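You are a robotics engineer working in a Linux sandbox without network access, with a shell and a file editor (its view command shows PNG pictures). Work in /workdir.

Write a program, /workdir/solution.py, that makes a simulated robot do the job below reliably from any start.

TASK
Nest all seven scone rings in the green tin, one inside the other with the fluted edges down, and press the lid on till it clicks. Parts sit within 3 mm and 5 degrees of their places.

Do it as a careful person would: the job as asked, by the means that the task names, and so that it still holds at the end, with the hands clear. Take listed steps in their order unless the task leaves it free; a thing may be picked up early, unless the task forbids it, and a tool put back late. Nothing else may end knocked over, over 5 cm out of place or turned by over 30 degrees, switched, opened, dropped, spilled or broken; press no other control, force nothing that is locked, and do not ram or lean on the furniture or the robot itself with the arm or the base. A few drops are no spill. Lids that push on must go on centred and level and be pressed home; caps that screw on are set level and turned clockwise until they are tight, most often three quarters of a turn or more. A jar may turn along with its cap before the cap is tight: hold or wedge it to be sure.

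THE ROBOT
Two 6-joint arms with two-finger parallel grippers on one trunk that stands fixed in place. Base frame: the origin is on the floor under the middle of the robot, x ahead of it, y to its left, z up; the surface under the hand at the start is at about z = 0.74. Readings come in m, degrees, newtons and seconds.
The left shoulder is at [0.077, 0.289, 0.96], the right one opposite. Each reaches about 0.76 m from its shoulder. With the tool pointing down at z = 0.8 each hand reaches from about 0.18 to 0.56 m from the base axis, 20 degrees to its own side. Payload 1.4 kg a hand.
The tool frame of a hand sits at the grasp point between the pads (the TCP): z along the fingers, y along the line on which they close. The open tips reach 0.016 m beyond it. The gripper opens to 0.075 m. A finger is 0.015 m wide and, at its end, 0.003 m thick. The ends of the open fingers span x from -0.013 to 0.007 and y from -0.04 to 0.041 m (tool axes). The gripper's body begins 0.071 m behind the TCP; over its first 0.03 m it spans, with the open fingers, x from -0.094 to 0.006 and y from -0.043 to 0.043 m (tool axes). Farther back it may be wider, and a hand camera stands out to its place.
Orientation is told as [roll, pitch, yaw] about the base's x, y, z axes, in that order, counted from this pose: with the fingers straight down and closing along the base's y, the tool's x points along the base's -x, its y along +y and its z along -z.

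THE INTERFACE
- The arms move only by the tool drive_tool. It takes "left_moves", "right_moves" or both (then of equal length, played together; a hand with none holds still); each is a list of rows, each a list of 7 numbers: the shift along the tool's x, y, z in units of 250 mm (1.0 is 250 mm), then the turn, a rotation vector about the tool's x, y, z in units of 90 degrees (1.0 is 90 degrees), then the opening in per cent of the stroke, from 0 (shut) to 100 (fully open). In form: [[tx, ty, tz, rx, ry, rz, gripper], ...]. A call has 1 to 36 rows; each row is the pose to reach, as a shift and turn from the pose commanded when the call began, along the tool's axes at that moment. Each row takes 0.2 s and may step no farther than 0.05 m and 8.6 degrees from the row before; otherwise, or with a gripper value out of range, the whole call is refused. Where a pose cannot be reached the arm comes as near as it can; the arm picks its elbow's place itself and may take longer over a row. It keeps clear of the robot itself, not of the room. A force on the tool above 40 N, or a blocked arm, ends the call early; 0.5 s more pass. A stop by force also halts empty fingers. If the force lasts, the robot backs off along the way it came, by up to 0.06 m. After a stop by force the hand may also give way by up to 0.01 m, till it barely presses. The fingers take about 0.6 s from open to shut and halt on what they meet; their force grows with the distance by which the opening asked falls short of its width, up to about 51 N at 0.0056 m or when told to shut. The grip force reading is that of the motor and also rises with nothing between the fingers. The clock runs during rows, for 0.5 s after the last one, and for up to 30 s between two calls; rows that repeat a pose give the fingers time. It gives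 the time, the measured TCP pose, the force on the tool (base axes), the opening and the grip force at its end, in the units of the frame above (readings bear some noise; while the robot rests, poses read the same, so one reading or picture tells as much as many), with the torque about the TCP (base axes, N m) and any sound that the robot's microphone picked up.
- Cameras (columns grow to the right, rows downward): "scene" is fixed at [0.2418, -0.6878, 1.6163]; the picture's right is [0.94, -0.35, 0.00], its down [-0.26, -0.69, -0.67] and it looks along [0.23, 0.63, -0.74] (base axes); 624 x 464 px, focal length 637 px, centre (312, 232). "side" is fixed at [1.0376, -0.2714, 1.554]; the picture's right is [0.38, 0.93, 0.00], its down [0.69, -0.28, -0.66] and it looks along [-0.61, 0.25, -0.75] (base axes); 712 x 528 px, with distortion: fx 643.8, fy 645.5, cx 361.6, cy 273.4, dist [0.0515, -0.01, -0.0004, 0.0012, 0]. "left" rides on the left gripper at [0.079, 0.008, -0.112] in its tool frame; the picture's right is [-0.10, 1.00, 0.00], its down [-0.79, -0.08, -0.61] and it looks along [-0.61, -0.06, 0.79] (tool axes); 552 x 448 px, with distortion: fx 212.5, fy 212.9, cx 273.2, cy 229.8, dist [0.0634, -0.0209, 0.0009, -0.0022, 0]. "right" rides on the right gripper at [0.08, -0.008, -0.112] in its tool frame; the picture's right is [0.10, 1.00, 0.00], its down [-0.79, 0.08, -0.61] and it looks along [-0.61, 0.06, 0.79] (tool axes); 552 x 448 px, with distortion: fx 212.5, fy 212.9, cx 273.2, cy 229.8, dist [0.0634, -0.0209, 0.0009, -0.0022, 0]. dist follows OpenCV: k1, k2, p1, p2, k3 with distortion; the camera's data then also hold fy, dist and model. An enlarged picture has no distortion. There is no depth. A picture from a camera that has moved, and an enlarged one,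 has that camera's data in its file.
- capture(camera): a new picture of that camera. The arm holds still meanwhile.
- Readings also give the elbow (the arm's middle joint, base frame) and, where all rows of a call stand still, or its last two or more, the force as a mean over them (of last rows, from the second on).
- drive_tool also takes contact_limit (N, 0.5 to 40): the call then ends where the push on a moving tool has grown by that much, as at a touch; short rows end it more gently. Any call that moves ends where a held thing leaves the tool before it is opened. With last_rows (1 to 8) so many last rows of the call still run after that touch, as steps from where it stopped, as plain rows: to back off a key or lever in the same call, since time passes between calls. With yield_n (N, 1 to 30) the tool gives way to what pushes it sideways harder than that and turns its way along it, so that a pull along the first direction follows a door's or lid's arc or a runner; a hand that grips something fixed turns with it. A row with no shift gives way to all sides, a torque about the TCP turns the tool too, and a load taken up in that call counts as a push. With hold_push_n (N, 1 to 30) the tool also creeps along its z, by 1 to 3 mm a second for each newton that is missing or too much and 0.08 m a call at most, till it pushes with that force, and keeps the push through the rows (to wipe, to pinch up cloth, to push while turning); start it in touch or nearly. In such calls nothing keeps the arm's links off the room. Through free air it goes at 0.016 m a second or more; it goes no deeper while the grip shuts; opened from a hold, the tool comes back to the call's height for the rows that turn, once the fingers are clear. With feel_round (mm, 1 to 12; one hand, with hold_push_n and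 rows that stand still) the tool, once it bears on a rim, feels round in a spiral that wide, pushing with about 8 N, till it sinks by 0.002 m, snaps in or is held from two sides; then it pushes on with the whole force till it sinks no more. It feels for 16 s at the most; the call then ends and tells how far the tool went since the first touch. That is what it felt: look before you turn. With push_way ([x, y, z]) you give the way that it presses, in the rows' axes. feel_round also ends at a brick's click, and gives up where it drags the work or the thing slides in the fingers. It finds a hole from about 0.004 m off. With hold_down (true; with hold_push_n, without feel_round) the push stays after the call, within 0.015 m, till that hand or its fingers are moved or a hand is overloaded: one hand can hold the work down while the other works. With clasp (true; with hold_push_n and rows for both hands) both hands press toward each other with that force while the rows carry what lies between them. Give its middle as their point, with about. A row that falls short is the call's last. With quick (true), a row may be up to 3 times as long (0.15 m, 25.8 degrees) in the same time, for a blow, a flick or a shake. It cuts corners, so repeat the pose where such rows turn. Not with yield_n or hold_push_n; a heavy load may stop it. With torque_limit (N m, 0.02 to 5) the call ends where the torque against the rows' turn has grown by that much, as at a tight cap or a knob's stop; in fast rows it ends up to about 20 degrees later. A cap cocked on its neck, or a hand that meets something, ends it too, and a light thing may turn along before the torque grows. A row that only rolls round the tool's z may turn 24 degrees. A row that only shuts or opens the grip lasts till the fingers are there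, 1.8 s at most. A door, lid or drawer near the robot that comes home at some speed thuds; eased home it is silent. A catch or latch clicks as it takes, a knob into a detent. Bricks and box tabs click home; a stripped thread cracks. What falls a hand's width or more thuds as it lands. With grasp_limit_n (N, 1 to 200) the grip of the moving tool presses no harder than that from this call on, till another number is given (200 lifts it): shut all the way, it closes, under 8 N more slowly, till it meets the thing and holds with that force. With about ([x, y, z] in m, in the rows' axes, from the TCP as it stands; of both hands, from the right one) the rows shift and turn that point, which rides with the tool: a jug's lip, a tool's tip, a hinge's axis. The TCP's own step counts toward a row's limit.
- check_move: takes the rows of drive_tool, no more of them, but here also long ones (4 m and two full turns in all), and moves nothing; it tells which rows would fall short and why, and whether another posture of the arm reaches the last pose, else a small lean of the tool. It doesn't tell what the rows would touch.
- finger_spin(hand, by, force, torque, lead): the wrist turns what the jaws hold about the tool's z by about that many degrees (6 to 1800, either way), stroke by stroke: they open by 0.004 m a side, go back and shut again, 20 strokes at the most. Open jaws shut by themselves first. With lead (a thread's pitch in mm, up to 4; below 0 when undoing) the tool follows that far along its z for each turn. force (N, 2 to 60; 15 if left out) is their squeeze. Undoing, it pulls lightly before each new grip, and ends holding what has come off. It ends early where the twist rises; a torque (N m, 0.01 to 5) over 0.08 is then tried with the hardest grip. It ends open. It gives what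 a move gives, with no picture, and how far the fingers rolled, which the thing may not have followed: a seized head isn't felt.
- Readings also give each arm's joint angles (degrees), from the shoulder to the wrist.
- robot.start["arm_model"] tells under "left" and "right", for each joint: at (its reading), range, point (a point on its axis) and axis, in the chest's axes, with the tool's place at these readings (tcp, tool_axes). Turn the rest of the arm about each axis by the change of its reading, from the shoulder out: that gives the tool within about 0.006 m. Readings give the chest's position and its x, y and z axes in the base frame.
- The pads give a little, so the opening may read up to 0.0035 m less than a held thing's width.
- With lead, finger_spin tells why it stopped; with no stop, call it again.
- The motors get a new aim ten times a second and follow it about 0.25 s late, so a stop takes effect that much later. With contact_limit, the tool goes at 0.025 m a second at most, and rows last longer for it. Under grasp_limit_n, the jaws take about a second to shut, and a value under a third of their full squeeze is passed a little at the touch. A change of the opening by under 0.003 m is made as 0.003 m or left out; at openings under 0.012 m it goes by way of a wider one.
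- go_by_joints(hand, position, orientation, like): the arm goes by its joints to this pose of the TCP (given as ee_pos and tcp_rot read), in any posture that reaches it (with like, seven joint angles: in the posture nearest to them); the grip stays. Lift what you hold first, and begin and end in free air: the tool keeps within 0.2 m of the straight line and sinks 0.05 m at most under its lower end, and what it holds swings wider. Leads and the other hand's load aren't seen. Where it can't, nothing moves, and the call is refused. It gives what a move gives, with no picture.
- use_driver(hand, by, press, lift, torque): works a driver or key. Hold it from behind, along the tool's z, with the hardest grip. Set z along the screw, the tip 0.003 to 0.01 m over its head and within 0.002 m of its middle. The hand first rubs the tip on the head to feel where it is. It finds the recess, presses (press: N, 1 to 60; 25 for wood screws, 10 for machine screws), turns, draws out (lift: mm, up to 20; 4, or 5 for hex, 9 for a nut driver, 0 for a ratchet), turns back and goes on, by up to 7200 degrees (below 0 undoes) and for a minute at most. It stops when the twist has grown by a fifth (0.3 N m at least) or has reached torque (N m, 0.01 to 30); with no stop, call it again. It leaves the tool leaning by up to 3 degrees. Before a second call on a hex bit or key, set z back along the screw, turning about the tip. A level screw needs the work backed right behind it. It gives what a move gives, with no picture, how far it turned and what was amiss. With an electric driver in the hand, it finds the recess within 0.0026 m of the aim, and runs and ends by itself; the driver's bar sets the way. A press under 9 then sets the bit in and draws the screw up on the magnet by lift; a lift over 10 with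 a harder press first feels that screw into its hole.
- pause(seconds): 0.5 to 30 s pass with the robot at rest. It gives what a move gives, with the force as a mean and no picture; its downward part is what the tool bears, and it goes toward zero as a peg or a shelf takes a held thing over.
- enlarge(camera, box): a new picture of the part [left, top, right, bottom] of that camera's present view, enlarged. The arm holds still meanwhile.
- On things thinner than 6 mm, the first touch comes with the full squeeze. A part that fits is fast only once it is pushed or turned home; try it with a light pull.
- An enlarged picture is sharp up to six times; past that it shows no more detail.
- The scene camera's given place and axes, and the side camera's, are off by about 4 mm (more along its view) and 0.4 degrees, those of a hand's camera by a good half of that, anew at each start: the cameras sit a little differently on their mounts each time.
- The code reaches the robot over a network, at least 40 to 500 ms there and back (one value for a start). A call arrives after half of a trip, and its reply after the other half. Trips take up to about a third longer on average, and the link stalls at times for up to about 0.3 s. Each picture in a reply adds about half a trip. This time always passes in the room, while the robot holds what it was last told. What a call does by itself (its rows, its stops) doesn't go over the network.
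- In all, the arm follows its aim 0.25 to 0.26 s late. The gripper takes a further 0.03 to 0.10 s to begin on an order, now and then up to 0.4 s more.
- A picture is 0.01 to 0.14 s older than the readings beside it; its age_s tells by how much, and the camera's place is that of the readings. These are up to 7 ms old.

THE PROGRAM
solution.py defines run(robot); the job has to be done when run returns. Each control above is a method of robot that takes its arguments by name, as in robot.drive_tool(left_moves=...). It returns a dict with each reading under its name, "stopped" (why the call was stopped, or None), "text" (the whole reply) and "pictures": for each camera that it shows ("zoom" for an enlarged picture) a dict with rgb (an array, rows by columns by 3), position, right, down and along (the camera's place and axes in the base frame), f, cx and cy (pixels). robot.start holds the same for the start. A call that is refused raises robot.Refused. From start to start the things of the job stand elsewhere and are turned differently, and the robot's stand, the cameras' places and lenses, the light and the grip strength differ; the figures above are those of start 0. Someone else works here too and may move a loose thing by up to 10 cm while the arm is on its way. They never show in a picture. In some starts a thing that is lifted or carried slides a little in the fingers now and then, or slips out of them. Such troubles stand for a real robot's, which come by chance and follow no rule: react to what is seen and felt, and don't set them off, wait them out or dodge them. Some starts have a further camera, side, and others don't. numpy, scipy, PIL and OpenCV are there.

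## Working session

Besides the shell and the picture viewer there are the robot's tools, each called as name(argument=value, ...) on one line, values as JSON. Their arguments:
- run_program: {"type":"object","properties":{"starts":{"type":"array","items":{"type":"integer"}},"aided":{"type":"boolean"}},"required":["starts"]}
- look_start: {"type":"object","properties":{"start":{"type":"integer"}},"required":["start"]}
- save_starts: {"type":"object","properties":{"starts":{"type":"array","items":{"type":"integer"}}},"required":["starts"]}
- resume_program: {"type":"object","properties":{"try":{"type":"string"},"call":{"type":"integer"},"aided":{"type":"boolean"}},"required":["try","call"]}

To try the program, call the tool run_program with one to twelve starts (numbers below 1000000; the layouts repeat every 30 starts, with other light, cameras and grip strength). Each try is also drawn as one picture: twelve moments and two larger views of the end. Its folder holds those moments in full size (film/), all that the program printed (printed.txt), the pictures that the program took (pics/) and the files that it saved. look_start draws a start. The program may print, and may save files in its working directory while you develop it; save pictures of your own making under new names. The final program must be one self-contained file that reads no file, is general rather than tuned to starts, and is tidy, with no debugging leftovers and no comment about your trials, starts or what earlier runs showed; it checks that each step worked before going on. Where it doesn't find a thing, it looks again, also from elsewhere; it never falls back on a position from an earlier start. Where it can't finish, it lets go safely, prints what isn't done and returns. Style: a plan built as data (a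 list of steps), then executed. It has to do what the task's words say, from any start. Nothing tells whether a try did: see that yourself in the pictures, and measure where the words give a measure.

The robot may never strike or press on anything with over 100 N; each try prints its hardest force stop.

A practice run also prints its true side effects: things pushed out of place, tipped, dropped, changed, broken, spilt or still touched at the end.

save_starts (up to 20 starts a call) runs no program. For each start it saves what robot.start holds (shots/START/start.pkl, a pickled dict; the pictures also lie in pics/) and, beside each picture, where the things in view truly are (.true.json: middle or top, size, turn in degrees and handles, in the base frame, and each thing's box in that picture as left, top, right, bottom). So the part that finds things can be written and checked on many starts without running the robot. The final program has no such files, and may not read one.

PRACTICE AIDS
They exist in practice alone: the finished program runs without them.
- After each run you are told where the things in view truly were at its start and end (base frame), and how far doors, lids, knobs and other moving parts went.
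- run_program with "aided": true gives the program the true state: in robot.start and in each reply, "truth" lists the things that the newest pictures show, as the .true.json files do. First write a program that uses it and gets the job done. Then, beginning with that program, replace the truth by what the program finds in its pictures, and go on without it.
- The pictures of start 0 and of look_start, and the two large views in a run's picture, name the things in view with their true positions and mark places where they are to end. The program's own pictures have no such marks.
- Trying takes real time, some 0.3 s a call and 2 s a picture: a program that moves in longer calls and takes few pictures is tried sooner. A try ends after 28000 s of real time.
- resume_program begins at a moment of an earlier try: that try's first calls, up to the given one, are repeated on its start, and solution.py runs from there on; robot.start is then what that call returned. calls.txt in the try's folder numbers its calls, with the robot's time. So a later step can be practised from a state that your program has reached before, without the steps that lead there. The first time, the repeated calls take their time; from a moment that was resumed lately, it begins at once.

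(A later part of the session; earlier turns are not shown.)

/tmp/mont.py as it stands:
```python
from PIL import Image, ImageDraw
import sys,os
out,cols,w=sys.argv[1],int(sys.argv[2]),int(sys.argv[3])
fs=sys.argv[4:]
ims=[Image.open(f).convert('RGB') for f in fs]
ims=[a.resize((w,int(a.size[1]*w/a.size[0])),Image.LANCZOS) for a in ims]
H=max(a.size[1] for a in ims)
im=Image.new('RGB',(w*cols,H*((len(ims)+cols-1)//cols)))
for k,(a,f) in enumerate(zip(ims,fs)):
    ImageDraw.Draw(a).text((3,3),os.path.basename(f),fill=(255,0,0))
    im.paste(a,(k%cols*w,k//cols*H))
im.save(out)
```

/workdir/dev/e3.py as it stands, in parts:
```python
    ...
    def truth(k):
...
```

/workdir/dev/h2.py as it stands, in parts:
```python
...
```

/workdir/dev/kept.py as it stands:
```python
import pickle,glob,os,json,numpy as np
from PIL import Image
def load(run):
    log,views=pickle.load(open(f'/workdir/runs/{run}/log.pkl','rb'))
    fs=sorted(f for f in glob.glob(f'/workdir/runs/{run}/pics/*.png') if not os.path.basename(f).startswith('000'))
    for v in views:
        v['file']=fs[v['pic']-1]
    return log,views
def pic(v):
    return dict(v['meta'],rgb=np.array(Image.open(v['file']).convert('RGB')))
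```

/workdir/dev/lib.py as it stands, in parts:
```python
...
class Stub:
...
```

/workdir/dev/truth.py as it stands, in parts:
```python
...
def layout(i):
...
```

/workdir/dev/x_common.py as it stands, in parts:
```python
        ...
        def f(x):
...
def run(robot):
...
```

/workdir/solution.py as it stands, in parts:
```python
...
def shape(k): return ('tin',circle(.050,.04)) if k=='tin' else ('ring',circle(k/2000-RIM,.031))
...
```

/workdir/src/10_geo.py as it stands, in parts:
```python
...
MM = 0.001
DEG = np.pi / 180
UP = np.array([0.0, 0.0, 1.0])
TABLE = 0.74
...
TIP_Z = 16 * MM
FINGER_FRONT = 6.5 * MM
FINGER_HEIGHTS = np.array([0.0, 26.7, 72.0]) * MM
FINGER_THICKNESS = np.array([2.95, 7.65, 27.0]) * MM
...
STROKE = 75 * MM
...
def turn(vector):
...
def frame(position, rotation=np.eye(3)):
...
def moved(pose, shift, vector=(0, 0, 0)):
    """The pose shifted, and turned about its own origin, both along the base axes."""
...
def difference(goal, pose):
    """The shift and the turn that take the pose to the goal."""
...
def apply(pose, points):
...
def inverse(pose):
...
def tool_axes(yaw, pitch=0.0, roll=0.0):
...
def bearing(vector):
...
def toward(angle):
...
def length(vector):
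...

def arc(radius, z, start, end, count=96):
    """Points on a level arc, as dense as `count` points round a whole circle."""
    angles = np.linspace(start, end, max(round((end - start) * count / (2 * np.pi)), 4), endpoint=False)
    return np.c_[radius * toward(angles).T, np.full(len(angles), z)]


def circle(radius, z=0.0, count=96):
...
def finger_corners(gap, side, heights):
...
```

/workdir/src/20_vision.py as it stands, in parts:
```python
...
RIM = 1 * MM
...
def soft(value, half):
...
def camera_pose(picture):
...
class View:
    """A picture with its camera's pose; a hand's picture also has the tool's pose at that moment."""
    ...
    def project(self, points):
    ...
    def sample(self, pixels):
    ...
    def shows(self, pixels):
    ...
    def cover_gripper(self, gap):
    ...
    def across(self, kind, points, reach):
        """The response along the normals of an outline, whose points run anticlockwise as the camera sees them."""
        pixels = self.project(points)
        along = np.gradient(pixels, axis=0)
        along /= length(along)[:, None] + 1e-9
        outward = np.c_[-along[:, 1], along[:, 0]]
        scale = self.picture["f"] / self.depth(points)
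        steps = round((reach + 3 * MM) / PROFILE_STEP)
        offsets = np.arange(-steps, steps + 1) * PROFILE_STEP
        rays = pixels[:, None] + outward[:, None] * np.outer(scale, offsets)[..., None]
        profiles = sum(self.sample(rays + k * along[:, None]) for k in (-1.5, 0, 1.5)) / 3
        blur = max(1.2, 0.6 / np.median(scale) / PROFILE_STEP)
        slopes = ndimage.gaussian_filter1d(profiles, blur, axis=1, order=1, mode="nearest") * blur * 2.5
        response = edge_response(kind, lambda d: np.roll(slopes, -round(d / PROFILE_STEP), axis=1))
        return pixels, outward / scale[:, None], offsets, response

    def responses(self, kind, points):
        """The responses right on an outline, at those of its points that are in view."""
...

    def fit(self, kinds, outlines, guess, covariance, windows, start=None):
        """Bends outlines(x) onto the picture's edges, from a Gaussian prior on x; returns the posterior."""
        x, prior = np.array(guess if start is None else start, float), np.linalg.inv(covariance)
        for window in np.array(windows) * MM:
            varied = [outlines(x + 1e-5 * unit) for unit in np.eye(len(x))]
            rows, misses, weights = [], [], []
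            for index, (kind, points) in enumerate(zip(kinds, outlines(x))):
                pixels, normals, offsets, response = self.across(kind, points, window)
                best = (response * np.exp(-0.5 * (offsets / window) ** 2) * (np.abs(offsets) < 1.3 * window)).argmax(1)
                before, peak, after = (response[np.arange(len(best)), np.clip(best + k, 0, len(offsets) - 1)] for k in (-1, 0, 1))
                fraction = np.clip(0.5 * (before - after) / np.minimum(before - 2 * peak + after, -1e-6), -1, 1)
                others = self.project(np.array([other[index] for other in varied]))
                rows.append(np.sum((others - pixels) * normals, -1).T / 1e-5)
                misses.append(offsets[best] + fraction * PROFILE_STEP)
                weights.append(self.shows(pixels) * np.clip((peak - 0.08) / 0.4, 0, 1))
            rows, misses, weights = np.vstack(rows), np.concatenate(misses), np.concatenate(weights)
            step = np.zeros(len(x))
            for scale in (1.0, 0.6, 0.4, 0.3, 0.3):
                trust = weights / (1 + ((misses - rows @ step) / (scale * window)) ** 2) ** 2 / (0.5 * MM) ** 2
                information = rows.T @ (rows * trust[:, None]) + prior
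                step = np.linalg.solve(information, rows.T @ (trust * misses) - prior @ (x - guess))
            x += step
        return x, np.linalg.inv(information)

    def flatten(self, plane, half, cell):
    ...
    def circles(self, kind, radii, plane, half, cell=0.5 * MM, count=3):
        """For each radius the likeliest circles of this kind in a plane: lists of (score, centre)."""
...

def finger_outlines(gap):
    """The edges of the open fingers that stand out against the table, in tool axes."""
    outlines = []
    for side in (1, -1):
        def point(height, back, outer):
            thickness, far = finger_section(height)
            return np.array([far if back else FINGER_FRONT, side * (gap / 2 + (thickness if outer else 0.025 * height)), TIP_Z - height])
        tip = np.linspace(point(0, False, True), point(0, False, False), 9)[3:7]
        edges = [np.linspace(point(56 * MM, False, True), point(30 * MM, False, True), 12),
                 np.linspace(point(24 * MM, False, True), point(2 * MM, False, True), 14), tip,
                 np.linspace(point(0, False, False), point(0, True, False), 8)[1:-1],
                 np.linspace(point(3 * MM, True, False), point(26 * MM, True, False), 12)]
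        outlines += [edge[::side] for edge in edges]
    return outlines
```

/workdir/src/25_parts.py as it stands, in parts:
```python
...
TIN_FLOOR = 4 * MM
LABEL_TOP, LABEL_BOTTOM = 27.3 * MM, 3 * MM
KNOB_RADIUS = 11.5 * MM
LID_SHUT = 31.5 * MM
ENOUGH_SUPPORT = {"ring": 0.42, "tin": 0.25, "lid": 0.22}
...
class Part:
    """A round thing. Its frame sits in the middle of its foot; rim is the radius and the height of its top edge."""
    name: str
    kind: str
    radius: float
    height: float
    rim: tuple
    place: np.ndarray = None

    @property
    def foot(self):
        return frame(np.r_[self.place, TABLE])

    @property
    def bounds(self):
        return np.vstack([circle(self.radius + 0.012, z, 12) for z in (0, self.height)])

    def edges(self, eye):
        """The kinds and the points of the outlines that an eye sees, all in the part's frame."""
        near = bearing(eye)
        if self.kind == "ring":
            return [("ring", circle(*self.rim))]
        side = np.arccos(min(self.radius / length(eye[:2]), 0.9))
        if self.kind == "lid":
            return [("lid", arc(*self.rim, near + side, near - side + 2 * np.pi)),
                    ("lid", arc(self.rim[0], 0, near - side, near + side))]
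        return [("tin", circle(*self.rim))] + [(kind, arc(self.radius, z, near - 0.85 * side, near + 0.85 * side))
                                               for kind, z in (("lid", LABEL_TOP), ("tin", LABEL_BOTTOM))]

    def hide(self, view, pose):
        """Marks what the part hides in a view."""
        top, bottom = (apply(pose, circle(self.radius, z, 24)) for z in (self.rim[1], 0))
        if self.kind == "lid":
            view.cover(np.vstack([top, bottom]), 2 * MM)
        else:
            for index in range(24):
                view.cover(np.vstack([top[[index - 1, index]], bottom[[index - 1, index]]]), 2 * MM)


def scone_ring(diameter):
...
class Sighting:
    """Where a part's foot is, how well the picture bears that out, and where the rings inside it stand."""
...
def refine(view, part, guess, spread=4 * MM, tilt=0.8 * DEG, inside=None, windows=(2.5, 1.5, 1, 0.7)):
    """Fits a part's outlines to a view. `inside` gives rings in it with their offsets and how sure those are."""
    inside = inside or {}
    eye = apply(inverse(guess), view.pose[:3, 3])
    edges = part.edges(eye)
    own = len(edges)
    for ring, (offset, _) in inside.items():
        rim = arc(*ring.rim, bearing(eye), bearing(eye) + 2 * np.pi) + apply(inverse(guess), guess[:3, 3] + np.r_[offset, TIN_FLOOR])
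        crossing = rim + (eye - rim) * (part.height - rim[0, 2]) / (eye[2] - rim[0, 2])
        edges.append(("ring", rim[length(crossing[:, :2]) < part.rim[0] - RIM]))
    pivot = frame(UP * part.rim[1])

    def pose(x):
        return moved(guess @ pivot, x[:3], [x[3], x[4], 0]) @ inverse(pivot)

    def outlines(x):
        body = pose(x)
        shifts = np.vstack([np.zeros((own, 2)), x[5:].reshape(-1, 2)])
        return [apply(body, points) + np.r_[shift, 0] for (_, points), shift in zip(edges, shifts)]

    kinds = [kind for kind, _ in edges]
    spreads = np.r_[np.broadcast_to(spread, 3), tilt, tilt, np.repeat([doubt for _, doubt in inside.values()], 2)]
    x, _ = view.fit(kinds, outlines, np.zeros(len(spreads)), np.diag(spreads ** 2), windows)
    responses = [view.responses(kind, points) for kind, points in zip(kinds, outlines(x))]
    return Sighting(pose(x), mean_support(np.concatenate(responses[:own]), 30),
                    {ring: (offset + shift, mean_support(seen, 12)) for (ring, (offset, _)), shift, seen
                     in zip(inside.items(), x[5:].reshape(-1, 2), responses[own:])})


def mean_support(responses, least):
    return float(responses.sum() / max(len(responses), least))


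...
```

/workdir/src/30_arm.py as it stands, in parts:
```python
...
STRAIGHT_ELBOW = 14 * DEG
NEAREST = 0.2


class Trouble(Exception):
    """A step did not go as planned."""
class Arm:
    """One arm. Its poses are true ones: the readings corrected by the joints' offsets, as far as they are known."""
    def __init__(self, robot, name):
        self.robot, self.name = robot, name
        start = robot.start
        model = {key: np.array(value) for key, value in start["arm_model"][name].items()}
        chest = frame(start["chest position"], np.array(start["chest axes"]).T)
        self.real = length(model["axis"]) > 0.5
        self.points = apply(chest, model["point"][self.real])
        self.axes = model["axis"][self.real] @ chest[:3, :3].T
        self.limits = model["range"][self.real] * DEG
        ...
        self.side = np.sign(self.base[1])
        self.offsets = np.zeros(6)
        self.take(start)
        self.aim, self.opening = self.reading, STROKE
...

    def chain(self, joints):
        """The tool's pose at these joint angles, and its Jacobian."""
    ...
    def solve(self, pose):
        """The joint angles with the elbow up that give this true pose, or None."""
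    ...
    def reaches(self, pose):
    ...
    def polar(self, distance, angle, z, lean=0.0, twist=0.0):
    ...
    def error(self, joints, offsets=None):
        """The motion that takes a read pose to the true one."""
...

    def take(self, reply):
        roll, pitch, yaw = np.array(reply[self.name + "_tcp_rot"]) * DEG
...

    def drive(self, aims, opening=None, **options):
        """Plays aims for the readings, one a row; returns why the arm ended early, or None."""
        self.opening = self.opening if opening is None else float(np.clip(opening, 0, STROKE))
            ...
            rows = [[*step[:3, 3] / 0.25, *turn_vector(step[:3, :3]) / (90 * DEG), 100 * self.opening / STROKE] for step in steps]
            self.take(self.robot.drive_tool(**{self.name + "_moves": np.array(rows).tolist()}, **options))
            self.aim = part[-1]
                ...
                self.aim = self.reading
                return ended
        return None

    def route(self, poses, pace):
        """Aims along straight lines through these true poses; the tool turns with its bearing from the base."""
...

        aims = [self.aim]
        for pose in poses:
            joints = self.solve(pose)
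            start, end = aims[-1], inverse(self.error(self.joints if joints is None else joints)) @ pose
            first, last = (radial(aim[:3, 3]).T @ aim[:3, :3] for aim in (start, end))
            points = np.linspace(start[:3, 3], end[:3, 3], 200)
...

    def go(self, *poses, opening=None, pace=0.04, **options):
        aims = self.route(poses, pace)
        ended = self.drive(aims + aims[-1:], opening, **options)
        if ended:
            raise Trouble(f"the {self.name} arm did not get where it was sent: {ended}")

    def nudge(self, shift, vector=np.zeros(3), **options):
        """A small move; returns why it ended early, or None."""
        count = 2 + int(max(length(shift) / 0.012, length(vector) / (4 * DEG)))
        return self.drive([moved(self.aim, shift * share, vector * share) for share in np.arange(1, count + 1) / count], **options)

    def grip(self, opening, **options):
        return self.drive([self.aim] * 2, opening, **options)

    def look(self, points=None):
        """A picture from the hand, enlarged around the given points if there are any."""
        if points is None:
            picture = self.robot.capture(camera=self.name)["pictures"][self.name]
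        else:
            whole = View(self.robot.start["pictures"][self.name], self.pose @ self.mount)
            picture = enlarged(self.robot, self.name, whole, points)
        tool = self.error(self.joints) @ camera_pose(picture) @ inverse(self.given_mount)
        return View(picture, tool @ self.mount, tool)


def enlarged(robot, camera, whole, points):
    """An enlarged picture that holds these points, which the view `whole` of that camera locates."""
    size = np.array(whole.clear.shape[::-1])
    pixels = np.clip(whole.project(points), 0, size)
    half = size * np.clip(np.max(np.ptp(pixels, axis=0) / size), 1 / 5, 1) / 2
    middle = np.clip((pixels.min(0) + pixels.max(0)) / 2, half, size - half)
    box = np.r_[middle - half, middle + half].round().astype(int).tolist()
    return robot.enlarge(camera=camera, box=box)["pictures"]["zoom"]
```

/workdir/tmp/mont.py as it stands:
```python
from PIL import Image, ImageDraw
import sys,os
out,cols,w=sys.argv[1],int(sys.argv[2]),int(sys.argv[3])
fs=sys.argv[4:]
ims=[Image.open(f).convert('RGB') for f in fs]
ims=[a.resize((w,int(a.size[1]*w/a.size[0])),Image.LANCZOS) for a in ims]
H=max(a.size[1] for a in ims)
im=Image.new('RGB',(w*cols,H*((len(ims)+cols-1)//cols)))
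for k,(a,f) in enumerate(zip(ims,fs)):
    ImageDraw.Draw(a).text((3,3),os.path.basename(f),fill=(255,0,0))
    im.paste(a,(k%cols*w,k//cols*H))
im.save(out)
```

```bash
cd /workdir && cat > src/35_calibration.py <<'E'
# ---------------------------------------------------------------------------------------------------- calibration

JOINT_DOUBT = 2.5 * DEG
PLAY = np.array([1.5 * MM] * 3 + [0.3 * DEG] * 3)


def mount_error(view, gap):
    """How far the hand's camera sits from its told place, by the open fingers in its picture."""
    edges = finger_outlines(gap)
    x, _ = view.fit(["finger"] * len(edges), lambda x: [apply(view.tool, edge - x) for edge in edges],
                    np.zeros(3), np.eye(3) * (4 * MM) ** 2, (8, 5, 3, 2, 1, 0.7, 0.7))
    return x


def consensus(view, parts, outlines, state, covariance):
    """The state that lays the most outlines on circles found near them."""
    def middles(x):
        return np.array([rim.mean(0) for rim in outlines(x)])

    pixels = view.project(middles(state))
    rows = np.stack([view.project(middles(state + 1e-5 * unit)) - pixels for unit in np.eye(len(state))], -1) / 1e-5
    options = []
    for index, (part, middle) in enumerate(zip(parts, middles(state))):
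        found = sum(view.circles(part.kind, part.rim[0] * np.array([0.94, 0.97, 1, 1.03, 1.06]), frame(middle), 0.06, MM), [])
        options.append([None] + [(score, rows[index], view.project(centre) - pixels[index])
                                 for score, centre in distinct(found)[:2] if score > 0.18])

    def outcome(choice):
        if not any(choice):
            return 0.0, state
        scores, chosen, misses = zip(*filter(None, choice))
        chosen, misses = np.vstack(chosen), np.concatenate(misses)
        pull = np.linalg.solve(chosen @ covariance @ chosen.T + 4 * np.eye(len(misses)), misses)
        return 20 * sum(scores) - misses @ pull / 2, state + covariance @ chosen.T @ pull

    print([[round(o[0],2) for o in op[1:]] for op in options])
    return max(map(outcome, itertools.product(*options)), key=lambda result: result[0])[1]


def joint_offsets(arm, shots, parts):
    """The offsets under which the hand's pictures agree with the parts' places, and how many parts bore them out.

    The state is: the joints' offsets, the play at one picture, and the errors of the places.
    """
    count = len(parts)
    state = np.r_[arm.offsets, np.zeros(6 + 2 * count)]
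    covariance = np.zeros((len(state),) * 2)
    covariance[:6, :6] = np.eye(6) * JOINT_DOUBT ** 2
    covariance[12:, 12:] = np.kron(np.eye(count) * (2 * MM) ** 2 + (6 * MM) ** 2, np.eye(2))
    kinds, rims = [part.kind for part in parts], [apply(part.foot, circle(*part.rim)) for part in parts]
    confirmed = 0
    for view, joints in shots:
        read = inverse(arm.error(joints)) @ view.tool

        def outlines(x):
            motion = view.tool @ inverse(moved(arm.error(joints, x[:6]) @ read, x[6:9], x[9:12]))
            return [apply(motion, rim + np.r_[shift, 0]) for rim, shift in zip(rims, x[12:].reshape(-1, 2))]

        def supports(x):
            return np.array([mean_support(view.responses(kind, rim), 48) for kind, rim in zip(kinds, outlines(x))])

        state[6:12], covariance[6:12], covariance[:, 6:12] = 0, 0, 0
        covariance[6:12, 6:12] = np.diag(PLAY ** 2)
        starts = (state, consensus(view, parts, outlines, state, covariance))
        fits = [view.fit(kinds, outlines, state, covariance, (4, 3, 2, 1.5, 1.5), start) for start in starts]
        best, surety = max(fits, key=lambda fit: supports(fit[0]).sum())
        agreeing = np.sum(supports(best) > 0.25)
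        print(supports(best),best[:6]/DEG,best[6:9]*1000,best[9:12]/DEG,np.array([supports(f[0]).sum() for f in fits]))
        if agreeing >= 2:
            state, covariance, confirmed = best, surety, confirmed + agreeing
    return state[:6], confirmed
E
cat >> src/20_vision.py <<'E'
E
python - <<'E'
p='/workdir/src/20_vision.py'; s=open(p).read()
s=s.replace('''def finger_outlines(gap):''','''def distinct(candidates, apart=0.01):
    """Of (score, point) pairs, the best ones that lie apart, the very best first."""
    kept = []
    for score, point in sorted(candidates, key=lambda candidate: -candidate[0]):
        if all(length(point - other) > apart for _, other in kept):
            kept.append((score, point))
    return kept


def finger_outlines(gap):''')
open(p,'w').write(s)
E
cd dev; python h2.py 30 34 45 49
```

```text
30 left mount [-0.7  0.4  0.4 -0.7  0.2 -0.6 -0.5  0.2 -0.4]
[[], [0.37, 0.24], [0.18], [0.35], [], [0.18], [0.4], [0.27]]
[0.  0.5 0.3 0.5 0.  0.3 0.5 0.4] [ 0.6  0.  -2.2  3.4  1.8 -2.1] [ 0.4 -0.2  0.5] [ 0.1  0.1 -0. ] [2.  2.4]
[[], [], [], [0.27], [], [], [0.38], []]
[0.  0.2 0.  0.5 0.  0.  0.5 0. ] [ 0.2  0.5 -2.6  3.1  1.6 -2.6] [ 0.4  1.  -0.5] [-0.1 -0.1 -0.1] [1.3 1.3]
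[[0.33], [0.44, 0.22], [0.42], [0.32], [], [], [0.37], []]
[0.5 0.5 0.6 0.5 0.  0.  0.5 0.1] [ 0.6  0.8 -2.7  2.8  1.9 -1.8] [-0.3  0.8 -2.6] [-0.1 -0.1  0.3] [2.8 2.8]
   -> [ 0.6  0.8 -2.7  2.8  1.9 -1.8] 13 5
30 right mount [ 1.9 -0.1 -1.6  1.9 -0.  -1.4  1.9 -0.1 -1.6]
[[0.43], [0.49], [0.48, 0.18], [], [0.31], [0.42], [0.39], [0.23]]
[0.6 0.7 0.6 0.  0.6 0.6 0.5 0.3] [ 0.6  0.4 -0.  -0.4  1.6 -0.2] [ 0.  0. -0.] [-0. -0.  0.] [3.4 3.9]
[[0.32], [0.55], [0.43], [0.4], [0.32], [0.42], [0.42], [0.2]]
[0.6 0.7 0.6 0.5 0.5 0.6 0.6 0.3] [ 0.3  0.1  0.3 -0.4  1.7 -0.6] [ 1.  -1.   0.2] [-0.2 -0.1 -0. ] [4.5 4.5]
[[0.52, 0.21], [0.45], [0.53], [], [0.31], [0.19], [], [0.2]]
[0.7 0.6 0.7 0.  0.5 0.3 0.  0.4] [ 0.4 -0.4  1.1 -0.5  1.6 -0.5] [-0.5  2.   0.2] [0.2 0.1 0.1] [3.2 3.1]
   -> [ 0.4 -0.4  1.1 -0.5  1.6 -0.5] 21 4
34 left mount [ 0.2  0.5 -0.5  0.1  0.4 -0.7  0.4  0.5 -0.4]
[[0.27], [0.26], [0.3, 0.21], [0.39], [], [0.24], [0.32], []]
[0.4 0.4 0.4 0.5 0.  0.3 0.4 0. ] [-0.1  0.6 -0.3  2.   1.3  3.6] [ 0.1 -0.3  0.2] [0. 0. 0.] [1.7 2.3]
[[], [0.3], [0.19], [0.36, 0.2], [], [], [0.29], []]
[0.  0.4 0.3 0.4 0.  0.  0.4 0. ] [ 0.2  0.3 -0.4  2.6  1.3  3.8] [1.1 0.2 1. ] [-0.1  0.1 -0. ] [1.5 1.5]
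[[], [0.22], [0.34], [0.45], [0.3], [], [0.4, 0.23], []]
[0.1 0.4 0.4 0.5 0.4 0.  0.4 0.4] [-0.2  0.1 -0.1  2.5  1.3  3.4] [ 0.5  1.5 -0.7] [-0.1 -0.   0.2] [2.7 2.7]
   -> [-0.2  0.1 -0.1  2.5  1.3  3.4] 16 3
34 right mount [0.9 2.9 0.7 0.9 2.9 0.8 0.8 2.9 0.7]
[[0.24], [], [0.34], [], [0.28], [], [0.39], []]
[0.4 0.  0.4 0.  0.5 0.  0.5 0. ] [ 1.3 -1.2  1.2 -1.4  2.4  0.2] [-0.2 -0.2 -0.2] [ 0.  -0.1 -0. ] [1.1 1.8]
[[], [], [], [0.37], [], [], [0.36], []]
[0.  0.  0.  0.5 0.  0.  0.5 0. ] [ 1.6 -0.8  0.8 -1.2  2.9  0.6] [ 0.2  0.  -0.5] [-0.4 -0.2  0. ] [1. 1.]
[[0.35], [], [], [], [], [], [0.4], [0.19]]
[0.5 0.  0.  0.  0.  0.  0.5 0.4] [ 1.6 -0.9  0.8 -0.7  2.7  0.4] [1.  0.  1.8] [-0.2  0.5  0.1] [1.4 1.4]
   -> [ 1.6 -0.9  0.8 -0.7  2.7  0.4] 9 3
45 left mount [-2.5  0.   4.4 -2.5  0.1  4.7 -2.5  0.   4.6]
[[], [0.3], [0.33, 0.19], [0.37], [0.21]]
[0.  0.4 0.4 0.5 0.3] [-0.2 -1.1  1.7 -2.6 -0.5  0.9] [-0.3  0.1 -0.4] [-0.  -0.1  0. ] [1.4 1.6]
[[], [0.26], [], [0.38], [0.19]]
[0.  0.5 0.  0.5 0.3] [-1.  -1.6  2.3 -3.  -0.8 -0. ] [-1.   1.3  1.1] [-0.2 -0.2 -0. ] [1.3 1.3]
[[0.24], [0.22], [], [0.4], [0.2]]
[0.5 0.4 0.  0.5 0.3] [-0.6 -1.3  1.7 -2.1 -0.3  0.5] [-0.4 -0.2 -0.2] [ 0.8  0.2 -0.1] [1.7 1.7]
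   -> [-0.6 -1.3  1.7 -2.1 -0.3  0.5] 11 2
45 right mount [1.  0.5 2.  1.  0.5 1.9 0.9 0.5 2. ]
[[0.26], [0.29], [0.42, 0.19], [0.33], [0.19]]
[0.4 0.4 0.5 0.4 0.3] [ 0.7 -2.9  2.9 -3.1  1.4  0.3] [-0.6 -0.3 -0.5] [ 0.  -0.1 -0. ] [1.5 1.9]
[[], [], [0.39], [], [0.23]]
[0.  0.1 0.5 0.  0.3] [ 0.8 -2.5  2.5 -3.   1.5  0.4] [ 0.1  0.3 -0.6] [-0.1 -0.  -0. ] [0.9 0.9]
[[0.32], [], [0.33], [], [0.22]]
[0.5 0.  0.5 0.  0.3] [ 1.  -2.6  2.8 -3.   1.5  0.7] [-0.3  1.3 -0.8] [-0.1  0.2 -0. ] [1.2 1.2]
   -> [ 1.  -2.6  2.8 -3.   1.5  0.7] 10 2
49 left mount [-4.5 -4.5  2.9 -4.6 -4.5  3.  -4.4 -4.5  2.9]
[[], [0.35], [], [0.31], [0.32], [0.29], [0.35], [0.28]]
[0.  0.4 0.1 0.4 0.4 0.5 0.4 0.3] [-2.1 -1.1  1.3 -0.3 -0.7  2.8] [-0.2  0.1 -0.2] [-0. -0.  0.] [1.4 2.5]
[[], [0.33], [], [0.18], [], [0.23], [], []]
[0.  0.4 0.  0.3 0.  0.4 0.  0. ] [-1.5 -1.   1.1 -0.2 -0.4  3.5] [ 0.5 -1.  -0.7] [ 0.1 -0.  -0. ] [1.1 1.1]
[[], [0.28], [], [], [0.36], [], [0.42], [0.29]]
[0.1 0.5 0.  0.  0.4 0.  0.5 0.3] [-1.  -0.9  0.9  0.3 -0.   3.8] [-0.8 -0.2  1.2] [0.4 0.2 0.4] [1.7 1.8]
   -> [-1.  -0.9  0.9  0.3 -0.   3.8] 13 3
49 right mount [ 1.2 -2.1  2.1  1.1 -2.1  2.2  1.1 -2.1  2. ]
[[0.28], [0.28], [0.27], [0.33], [0.51, 0.18], [0.41], [0.42], [0.23]]
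[0.4 0.5 0.5 0.5 0.6 0.5 0.6 0.3] [-0.7 -0.6  1.3 -0.1  2.4  2. ] [-0.2 -0.  -0.1] [-0. -0. -0.] [0.8 3.9]
[[], [0.36], [0.19], [], [0.41], [0.38], [0.47], [0.29]]
[0.  0.5 0.3 0.  0.6 0.5 0.6 0.3] [-0.9 -0.7  1.2  0.5  2.5  1.7] [ 1.  -0.4  0.5] [-0.2  0.2  0.1] [2.8 2.8]
[[0.35], [], [0.27], [], [0.53], [0.4], [], [0.24]]
[0.5 0.  0.4 0.  0.7 0.5 0.  0.3] [ 0.1 -1.1  1.8  0.5  2.5  2.7] [ 1.2  3.3 -0. ] [-0.1 -0.1 -0.1] [2.5 2.5]
   -> [ 0.1 -1.1  1.8  0.5  2.5  2.7] 19 3
```

```bash
cd /workdir && grep -a -i -n "snap\|heard" runs/008_start28/printed.txt | head; ls runs/008_start28; python - <<'E'
import pickle,numpy as np
np.set_printoptions(precision=1,suppress=True,linewidth=200)
log,views=pickle.load(open('/workdir/runs/008_start28/log.pkl','rb'))
for n,k,kw,r in log[-26:]:
    print(n,k,r.get('clock'),np.array(r.get('left_ee_pos',[0]))*1000,r.get('left_tcp_rot'),r.get('left_ft_force'),r.get('left_finger_gap'),{a:b for a,b in r.items() if 'hear' in a or 'sound' in a}, [ (t['centre'],t['tilt']) for t in r.get('truth',[]) if 'green' in t['name']] if k!='drive_tool' else '')
print([(v['tag'],v['pic']) for v in views if 'lid' in v['tag']])
E
cd dev; python - <<'E'
from kept import *
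import subprocess
log,views=load('008_start28')
fs=[v['file'] for v in views if 'lid' in v['tag']]
log,views=load('016_start45'); fs+=[v['file'] for v in views if v['tag']=='lid']
log,views=load('016_start30'); fs+=[v['file'] for v in views if v['tag']=='lid']
subprocess.run(['python','../tmp/mont.py','../tmp/m.png','3','520']+fs[-9:])
E
```

```text
120:318 aim 783.3 [315.4 419.1 810. ] [-0.7, -0.3, 17.9] None ['heard: snap', 'stops so far: 3, the hardest at 158 N']
calls.txt
dbg_001_fing.png
dbg_002_cal.png
dbg_003_cal.png
dbg_004_cal.png
dbg_005_above.png
dbg_006_lifted.png
dbg_007_hover.png
dbg_008_hoverring.png
dbg_009_low.png
dbg_010_lowring.png
dbg_011_after.png
dbg_012_afterring.png
dbg_013_above.png
dbg_014_lifted.png
dbg_015_hover.png
dbg_016_hoverring.png
dbg_017_low.png
dbg_018_lowring.png
dbg_019_after.png
dbg_020_afterring.png
dbg_021_above.png
dbg_022_lifted.png
dbg_023_hover.png
dbg_024_hoverring.png
dbg_025_low.png
dbg_026_lowring.png
dbg_027_after.png
dbg_028_afterring.png
dbg_029_above.png
dbg_030_lifted.png
dbg_031_hover.png
dbg_032_hoverring.png
dbg_033_low.png
dbg_034_lowring.png
dbg_035_after.png
dbg_036_afterring.png
dbg_037_above.png
dbg_038_lifted.png
dbg_039_hover.png
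dbg_040_hoverring.png
dbg_041_low.png
dbg_042_lowring.png
dbg_043_after.png
dbg_044_afterring.png
dbg_045_above.png
dbg_046_lifted.png
dbg_047_hover.png
dbg_048_hoverring.png
dbg_049_low.png
dbg_050_lowring.png
dbg_051_after.png
dbg_052_afterring.png
dbg_053_above.png
dbg_054_lifted.png
dbg_055_hover.png
dbg_056_hoverring.png
dbg_057_low.png
dbg_058_lowring.png
dbg_059_after.png
dbg_060_afterring.png
film
film.png
log.pkl
pics
printed.txt
solution.py
301 drive_tool 298.2 [315.3 418.7 826. ] [-0.7, -1.7, 25.5] [1.5, 1.9, -1.4] 0.0218 {} 
302 drive_tool 299.0 [315.4 418.9 825.9] [-0.7, -1.8, 25.6] [0.9, 0.4, -0.9] 0.0218 {} 
303 drive_tool 299.8 [315.  419.4 826.1] [-0.7, -1.7, 25.6] [1.1, -0.5, -4.6] 0.0218 {} 
304 enlarge None [0] None None None {} [([0.318, 0.413, 0.76], 0), ([0.318, 0.416, 0.802], 1)]
305 drive_tool 301.2 [316.5 419.9 825. ] [-0.7, -2.2, 25.6] [1.1, 0.8, -0.2] 0.0218 {} 
306 drive_tool 302.4 [316.3 419.8 822.1] [-0.7, -2.2, 25.6] [0.6, -0.9, 1.2] 0.0218 {} 
307 drive_tool 303.6 [316.7 419.7 821.1] [-0.7, -2.3, 25.6] [0.2, 0.2, 1.6] 0.0218 {} 
308 drive_tool 304.9 [317.5 420.5 818.8] [-0.7, -2.5, 25.6] [1.0, -0.6, 1.8] 0.0218 {} 
309 drive_tool 306.1 [316.3 419.4 815.2] [-1.1, -2.2, 25.6] [-0.6, -1.3, 3.2] 0.0218 {} 
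310 drive_tool 307.3 [316.3 419.2 814.4] [-1.1, -2.3, 25.6] [-0.7, -1.6, 3.9] 0.0218 {} 
311 drive_tool 308.5 [315.8 419.7 813.7] [-1.1, -2.2, 25.6] [-0.7, -0.6, 6.5] 0.0218 {} 
312 drive_tool 309.7 [315.5 419.6 812.5] [-1.1, -2.0, 25.6] [-0.8, -1.8, 7.3] 0.0218 {} 
313 drive_tool 310.9 [315.5 419.7 812.3] [-1.1, -2.0, 25.6] [-0.2, -2.3, 9.1] 0.0218 {} 
314 drive_tool 312.1 [315.6 419.4 812.1] [-1.1, -2.0, 25.6] [-1.8, -1.4, 11.2] 0.0218 {} 
315 drive_tool 313.3 [315.5 419.4 811.6] [-1.1, -2.0, 25.6] [-2.2, -1.4, 13.2] 0.0217 {} 
316 drive_tool 314.6 [315.7 419.  811.1] [-1.1, -2.0, 25.5] [-1.6, -0.5, 15.7] 0.0217 {} 
317 drive_tool 315.8 [315.5 419.4 810.8] [-1.1, -2.0, 25.6] [-0.5, -0.8, 18.0] 0.0217 {} 
318 drive_tool 317.0 [315.4 419.1 810. ] [-1.2, -1.9, 25.6] [-0.7, -0.3, 17.9] 0.0218 {'heard': 'snap'} 
319 drive_tool 318.2 [315.4 419.4 809.7] [-1.2, -2.0, 25.6] [-0.7, -0.9, 20.9] 0.0218 {} 
320 drive_tool 319.4 [315.4 419.5 809.5] [-1.2, -2.0, 25.6] [-0.1, -1.4, 22.8] 0.0218 {} 
321 drive_tool 320.6 [315.4 419.4 809.3] [-1.2, -2.0, 25.6] [-0.5, -1.1, 24.7] 0.0218 {} 
322 drive_tool 321.8 [315.4 419.4 809.1] [-1.2, -2.0, 25.6] [-1.1, -1.3, 27.2] 0.0218 {} 
323 enlarge None [0] None None None {} [([0.318, 0.415, 0.76], 0), ([0.318, 0.415, 0.788], 0)]
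324 drive_tool 324.0 [315.4 419.  811.5] [-1.3, -1.9, 25.6] [1.0, -0.1, 1.8] 0.0448 {} 
325 drive_tool 325.4 [312.1 420.1 878.5] [-0.2, -0.5, 25.4] [0.8, -0.2, -1.0] 0.0448 {} 
326 enlarge None [0] None None None {} [([0.318, 0.415, 0.76], 0), ([0.318, 0.415, 0.788], 0)]
[('lid', 48), ('lid', 49), ('lidheld', 50), ('lidover', 51), ('lidover', 52), ('lidon', 54)]
```

View /workdir/tmp/m.png

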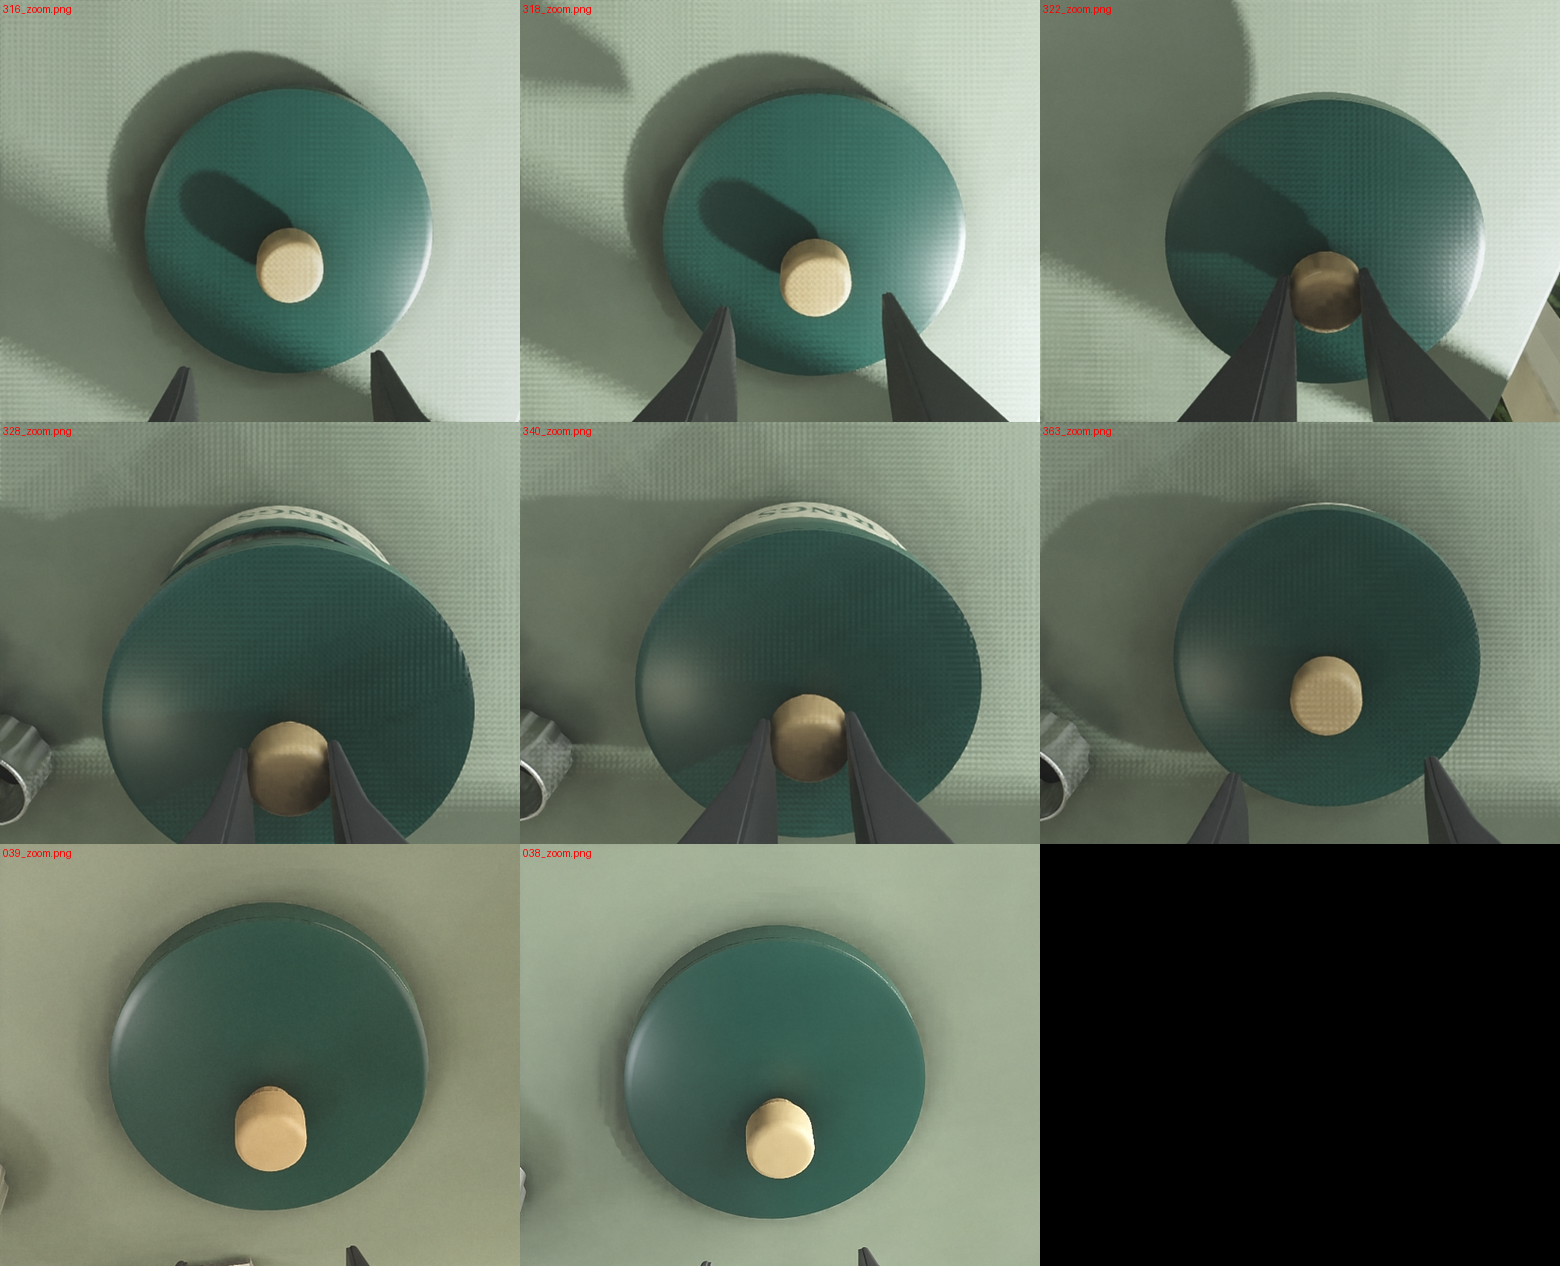

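```bash
cd /workdir && mv src/35_calibration.py dev/old_calibration.py && python - <<'E'
p='/workdir/src/20_vision.py'; s=open(p).read()
s=s.replace('''    def fit(self, kinds, outlines, guess, covariance, windows, start=None):
        """Bends outlines(x) onto the picture's edges, from a Gaussian prior on x; returns the posterior."""
        x, prior = np.array(guess if start is None else start, float), np.linalg.inv(covariance)
''','''    def fit(self, kinds, outlines, spreads, windows):
        """The x that lays outlines(x) on the picture's edges, given how far each of its numbers may be from zero."""
        x, prior = np.zeros(len(spreads)), np.diag(1 / np.square(spreads))
''')
s=s.replace('''                information = rows.T @ (rows * trust[:, None]) + prior
                step = np.linalg.solve(information, rows.T @ (trust * misses) - prior @ (x - guess))
            x += step
        return x, np.linalg.inv(information)
''','''                step = np.linalg.solve(rows.T @ (rows * trust[:, None]) + prior, rows.T @ (trust * misses) - prior @ x)
            x += step
        return x

    def fit_bead(self, outline, spreads):
        """Like fit, from close by and finer: centres outline(x) between the two edges of a ring's rolled rim."""
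        x, prior = np.zeros(len(spreads)), np.diag(1 / np.square(spreads))
        offsets = np.arange(-30, 31) * RIM / 10
        for first in range(3):
            points = outline(x)
            pixels = self.project(points)
            along = unit(np.gradient(pixels, axis=0))
            outward = np.c_[-along[:, 1], along[:, 0]]

            def shift(others):
                return np.sum((self.project(others) - pixels) * outward, -1) / 1e-5

            scale = np.abs(shift(points + 1e-5 * unit(np.cross(points - self.pose[:3, 3], np.gradient(points, axis=0)))))
            rows = np.array([shift(outline(x + 1e-5 * axis)) / scale for axis in np.eye(len(x))]).T
            rays = pixels[:, None] + outward[:, None] * np.outer(scale, offsets)[..., None]
            profiles = sum(self.sample(rays + k * along[:, None]) for k in range(-2, 3)) / 5
            blur = 1.2 / np.median(scale) / (RIM / 10)
            slopes = ndimage.gaussian_filter1d(profiles, blur, axis=1, order=1, mode="nearest") * blur * 2.5
            edges = soft(length(slopes * [1, 1.4, 1.4]), 0.02)
            seen, step = self.shows(pixels), np.zeros(len(x))
            likelihood = np.exp(4 * sum(ndimage.shift(edges, (0, side * 9.5), order=1, mode="nearest") for side in (1, -1)))
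            for width in np.repeat((0.5, 0.4, 0.3, 0.2, 0.15)[first:], 4) * MM:
                weights = likelihood * np.exp(-0.5 * ((offsets - (rows @ step)[:, None]) / width) ** 2) + 1e-30
                misses, trust = weights @ offsets / weights.sum(1), seen / (0.25 * MM) ** 2
                step = np.linalg.solve(rows.T @ (rows * trust[:, None]) + prior, rows.T @ (trust * misses) - prior @ x)
            x += step
        return x
''')
s=s.replace("varied = [outlines(x + 1e-5 * unit) for unit in np.eye(len(x))]","varied = [outlines(x + 1e-5 * axis) for axis in np.eye(len(x))]")
s=s.replace('''        along = np.gradient(pixels, axis=0)
        along /= length(along)[:, None] + 1e-9
''','''        along = unit(np.gradient(pixels, axis=0))
''')
open(p,'w').write(s)
p='/workdir/src/10_geo.py'; s=open(p).read()
s=s.replace('''def arc(radius''','''def unit(vector):
    return vector / (length(vector)[..., None] + 1e-12)


def arc(radius''')
open(p,'w').write(s)
p='/workdir/src/25_parts.py'; s=open(p).read()
s=s.replace("x, _ = view.fit(kinds, outlines, np.zeros(len(spreads)), np.diag(spreads ** 2), windows)","x = view.fit(kinds, outlines, spreads, windows)")
s=s.replace('''    pivot = frame(UP * part.rim[1])

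    def pose(x):
        return moved(guess @ pivot, x[:3], [x[3], x[4], 0]) @ inverse(pivot)

    def outlines(x):
        body = pose(x)
''','''
    def outlines(x):
        body = part.displaced(guess, x)
''').replace("return Sighting(pose(x),","return Sighting(part.displaced(guess, x),")
s=s.replace('''    @property
    def bounds(self):
        return np.vstack([circle(self.radius + 0.012, z, 12) for z in (0, self.height)])
''','''    def bounds(self, pose, margin=12 * MM):
        return apply(pose, np.vstack([circle(self.radius + margin, z, 12) for z in (0, self.height)]))

    def displaced(self, pose, x):
        """The pose shifted by x[:3] and tilted by x[3:5] about the middle of the rim."""
        pivot = frame(UP * self.rim[1])
        return moved(pose @ pivot, x[:3], [x[3], x[4], 0]) @ inverse(pivot)
''')
s=s.replace('''    @property
    def foot(self):
        return frame(np.r_[self.place, TABLE])

''','')
s=s.replace('''def mean_support(''','''def sharpen(view, part, pose, tilt):
    """A part's pose with its distance from the camera measured as well as can be."""
    if part.kind != "ring":
        return pose
    rim = circle(part.rim[0] + 0.1 * MM, part.rim[1], 160)
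    return part.displaced(pose, view.fit_bead(lambda x: apply(part.displaced(pose, x), rim), [4 * MM] * 3 + [tilt] * 2))


def mean_support(''')
s=s.replace("KNOB_RADIUS = 11.5 * MM\n","KNOB_WIDTH = 23 * MM\n")
open(p,'w').write(s)

p='/workdir/src/30_arm.py'; s=open(p).read()
s=s.replace('''NEAREST = 0.2
''','''NEAREST = 0.2
JOINT_DOUBT = 2.5 * DEG
''')
s=s.replace('''        self.offsets = np.zeros(6)
''','''        self.offsets, self.doubt = np.zeros(6), np.eye(6) * JOINT_DOUBT ** 2
''')
s=s.replace('''    def take(self, reply):''','''    @property
    def tip_height(self):
        return apply(self.pose, FINGERTIP)[2]

    def upright(self, foot):
        """The pose of a part that stands at this point, with its x away from the arm's base."""
        return frame(foot, turn(UP * bearing(foot[:2] - self.base)))

    def sensitivity(self, point):
        """How a point that the hand's camera sees, and the level there, move with the joints' offsets."""
        pose, jacobian = self.chain(self.joints + self.offsets)
        return np.vstack([jacobian[:3] + np.cross(jacobian[3:].T, point - pose[:3, 3]).T, jacobian[3:5]])

    def learn(self, seen, foot, errors):
        """Corrects the offsets by a part that was seen in one pose and truly stands upright at `foot`."""
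        rows = self.sensitivity(seen[:3, 3])
        gain = self.doubt @ rows.T @ np.linalg.inv(rows @ self.doubt @ rows.T + np.diag(np.square(errors)))
        step = gain @ np.r_[foot - seen[:3, 3], np.cross(seen[:3, 2], UP)[:2]]
        self.offsets, self.doubt = self.offsets + step, self.doubt - gain @ rows @ self.doubt
        return seen[:3, 3] + rows[:3] @ step

    def take(self, reply):''')
s=s.replace('''        aims = [self.aim]
        for pose in poses:
            joints = self.solve(pose)
            start, end = aims[-1], inverse(self.error(self.joints if joints is None else joints)) @ pose
''','''        aims, sag = [self.aim], np.clip(self.aim[2, 3] - self.reading[2, 3], 0, 12 * MM)
        for pose in poses:
            joints = self.solve(pose)
            start, end = aims[-1], moved(inverse(self.error(self.joints if joints is None else joints)) @ pose, UP * sag)
''')
s=s.replace('''    def go(self, *poses, opening=None, pace=0.04, **options):
        aims = self.route(poses, pace)
        ended = self.drive(aims + aims[-1:], opening, **options)
        if ended:
            raise Trouble(f"the {self.name} arm did not get where it was sent: {ended}")

    def nudge(self, shift, vector=np.zeros(3), **options):
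        """A small move; returns why it ended early, or None."""
        count = 2 + int(max(length(shift) / 0.012, length(vector) / (4 * DEG)))
        return self.drive([moved(self.aim, shift * share, vector * share) for share in np.arange(1, count + 1) / count], **options)

    def grip(self, opening, **options):
        return self.drive([self.aim] * 2, opening, **options)
''','''    def go(self, *poses, opening=None, pace=0.04):
        aims = self.route(poses, pace)
        self.drive(aims + aims[-1:], opening)

    def nudge(self, shift, vector=np.zeros(3)):
        count = 2 + int(max(length(shift) / 0.012, length(vector) / (4 * DEG)))
        self.drive([moved(self.aim, shift * share, vector * share) for share in np.arange(1, count + 1) / count])

    def steer(self, goal):
        """Moves the aim by what still lies between the tool and a pose close by."""
        miss = difference(goal, self.pose)
        self.nudge(miss[:3], miss[3:] * (length(miss[3:]) > 1.2 * DEG))

    def grip(self, opening):
        self.drive([self.aim] * 2, opening)
''')
s=s.replace('''    def drive(self, aims, opening=None, **options):
        """Plays aims for the readings, one a row; returns why the arm ended early, or None."""''','''    def drive(self, aims, opening=None):
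        """Plays aims for the readings, one a row."""''').replace(".tolist()}, **options))",".tolist()}))")
s=s.replace('''                return ended
        return None
''','''                raise Trouble(f"the {self.name} arm stopped short ({ended})")
''')
i=s.index("    def look(self, points=None):")
s=s[:i]+'''    def look(self, points=None):
        """A view from the hand: enlarged around the given points, or else of everything."""
        if points is None:
            picture = mosaic(self.robot, self.name, 2)
        else:
            picture = enlarged(self.robot, self.name, View(self.robot.start["pictures"][self.name], self.pose @ self.mount), points)
        tool = self.error(self.joints) @ camera_pose(picture) @ inverse(self.given_mount)
        return View(picture, tool @ self.mount, tool)

    def mount_error(self):
        """How far the hand's camera sits from where it is thought to, by the open fingers in its picture."""
        edges = finger_outlines(self.gap)
        view = self.look(apply(self.pose, np.vstack(edges)))
        return view.fit(["finger"] * len(edges), lambda x: [apply(view.tool, edge - x) for edge in edges],
                        [4 * MM] * 3, (8, 5, 3, 2, 1, 0.7, 0.7))

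    def inspect(self, points=None):
        """A view in which the gripper itself is masked."""
        view = self.look(points)
        view.cover_gripper(self.gap)
        return view
'''
open(p,'w').write(s)
p='/workdir/src/10_geo.py'; s=open(p).read()
s=s.replace("FINGER_HEIGHTS = ","FINGERTIP = np.array([FINGER_FRONT, 0, TIP_Z])\nFINGER_HEIGHTS = ",1)
open(p,'w').write(s)
p='/workdir/src/20_vision.py'; s=open(p).read()
s+='''

def enlarged(robot, camera, whole, points):
    """An enlarged picture that holds these points, which the view `whole` of that camera locates."""
    size = np.array(whole.clear.shape[::-1])
    pixels = np.clip(whole.project(points), 0, size)
    half = size * np.clip(np.max(np.ptp(pixels, axis=0) / size), 1 / 5, 1) / 2
    middle = np.clip((pixels.min(0) + pixels.max(0)) / 2, half, size - half)
    box = np.r_[middle - half, middle + half].round().astype(int).tolist()
    return robot.enlarge(camera=camera, box=box)["pictures"]["zoom"]


def mosaic(robot, camera, split):
    """A sharp picture of all that a camera sees, pieced together from enlarged ones."""
    whole = robot.start["pictures"][camera]
    size = np.array(whole["rgb"].shape[1::-1])
    picture = {key: split * whole[key] for key in ("f", "cx", "cy")}
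    picture["rgb"] = np.zeros((*split * size[::-1], 3), np.uint8)
    for corner in np.array(list(itertools.product(range(split), repeat=2))):
        box = np.clip([corner * size // split - 4, (corner + 1) * size // split + 4], 0, size)
        tile = robot.enlarge(camera=camera, box=box.ravel().tolist())["pictures"]["zoom"]
        scale = picture["f"] / tile["f"]
        shift = [picture[key] - scale * tile[key] + (scale - 1) / 2 for key in ("cx", "cy")]
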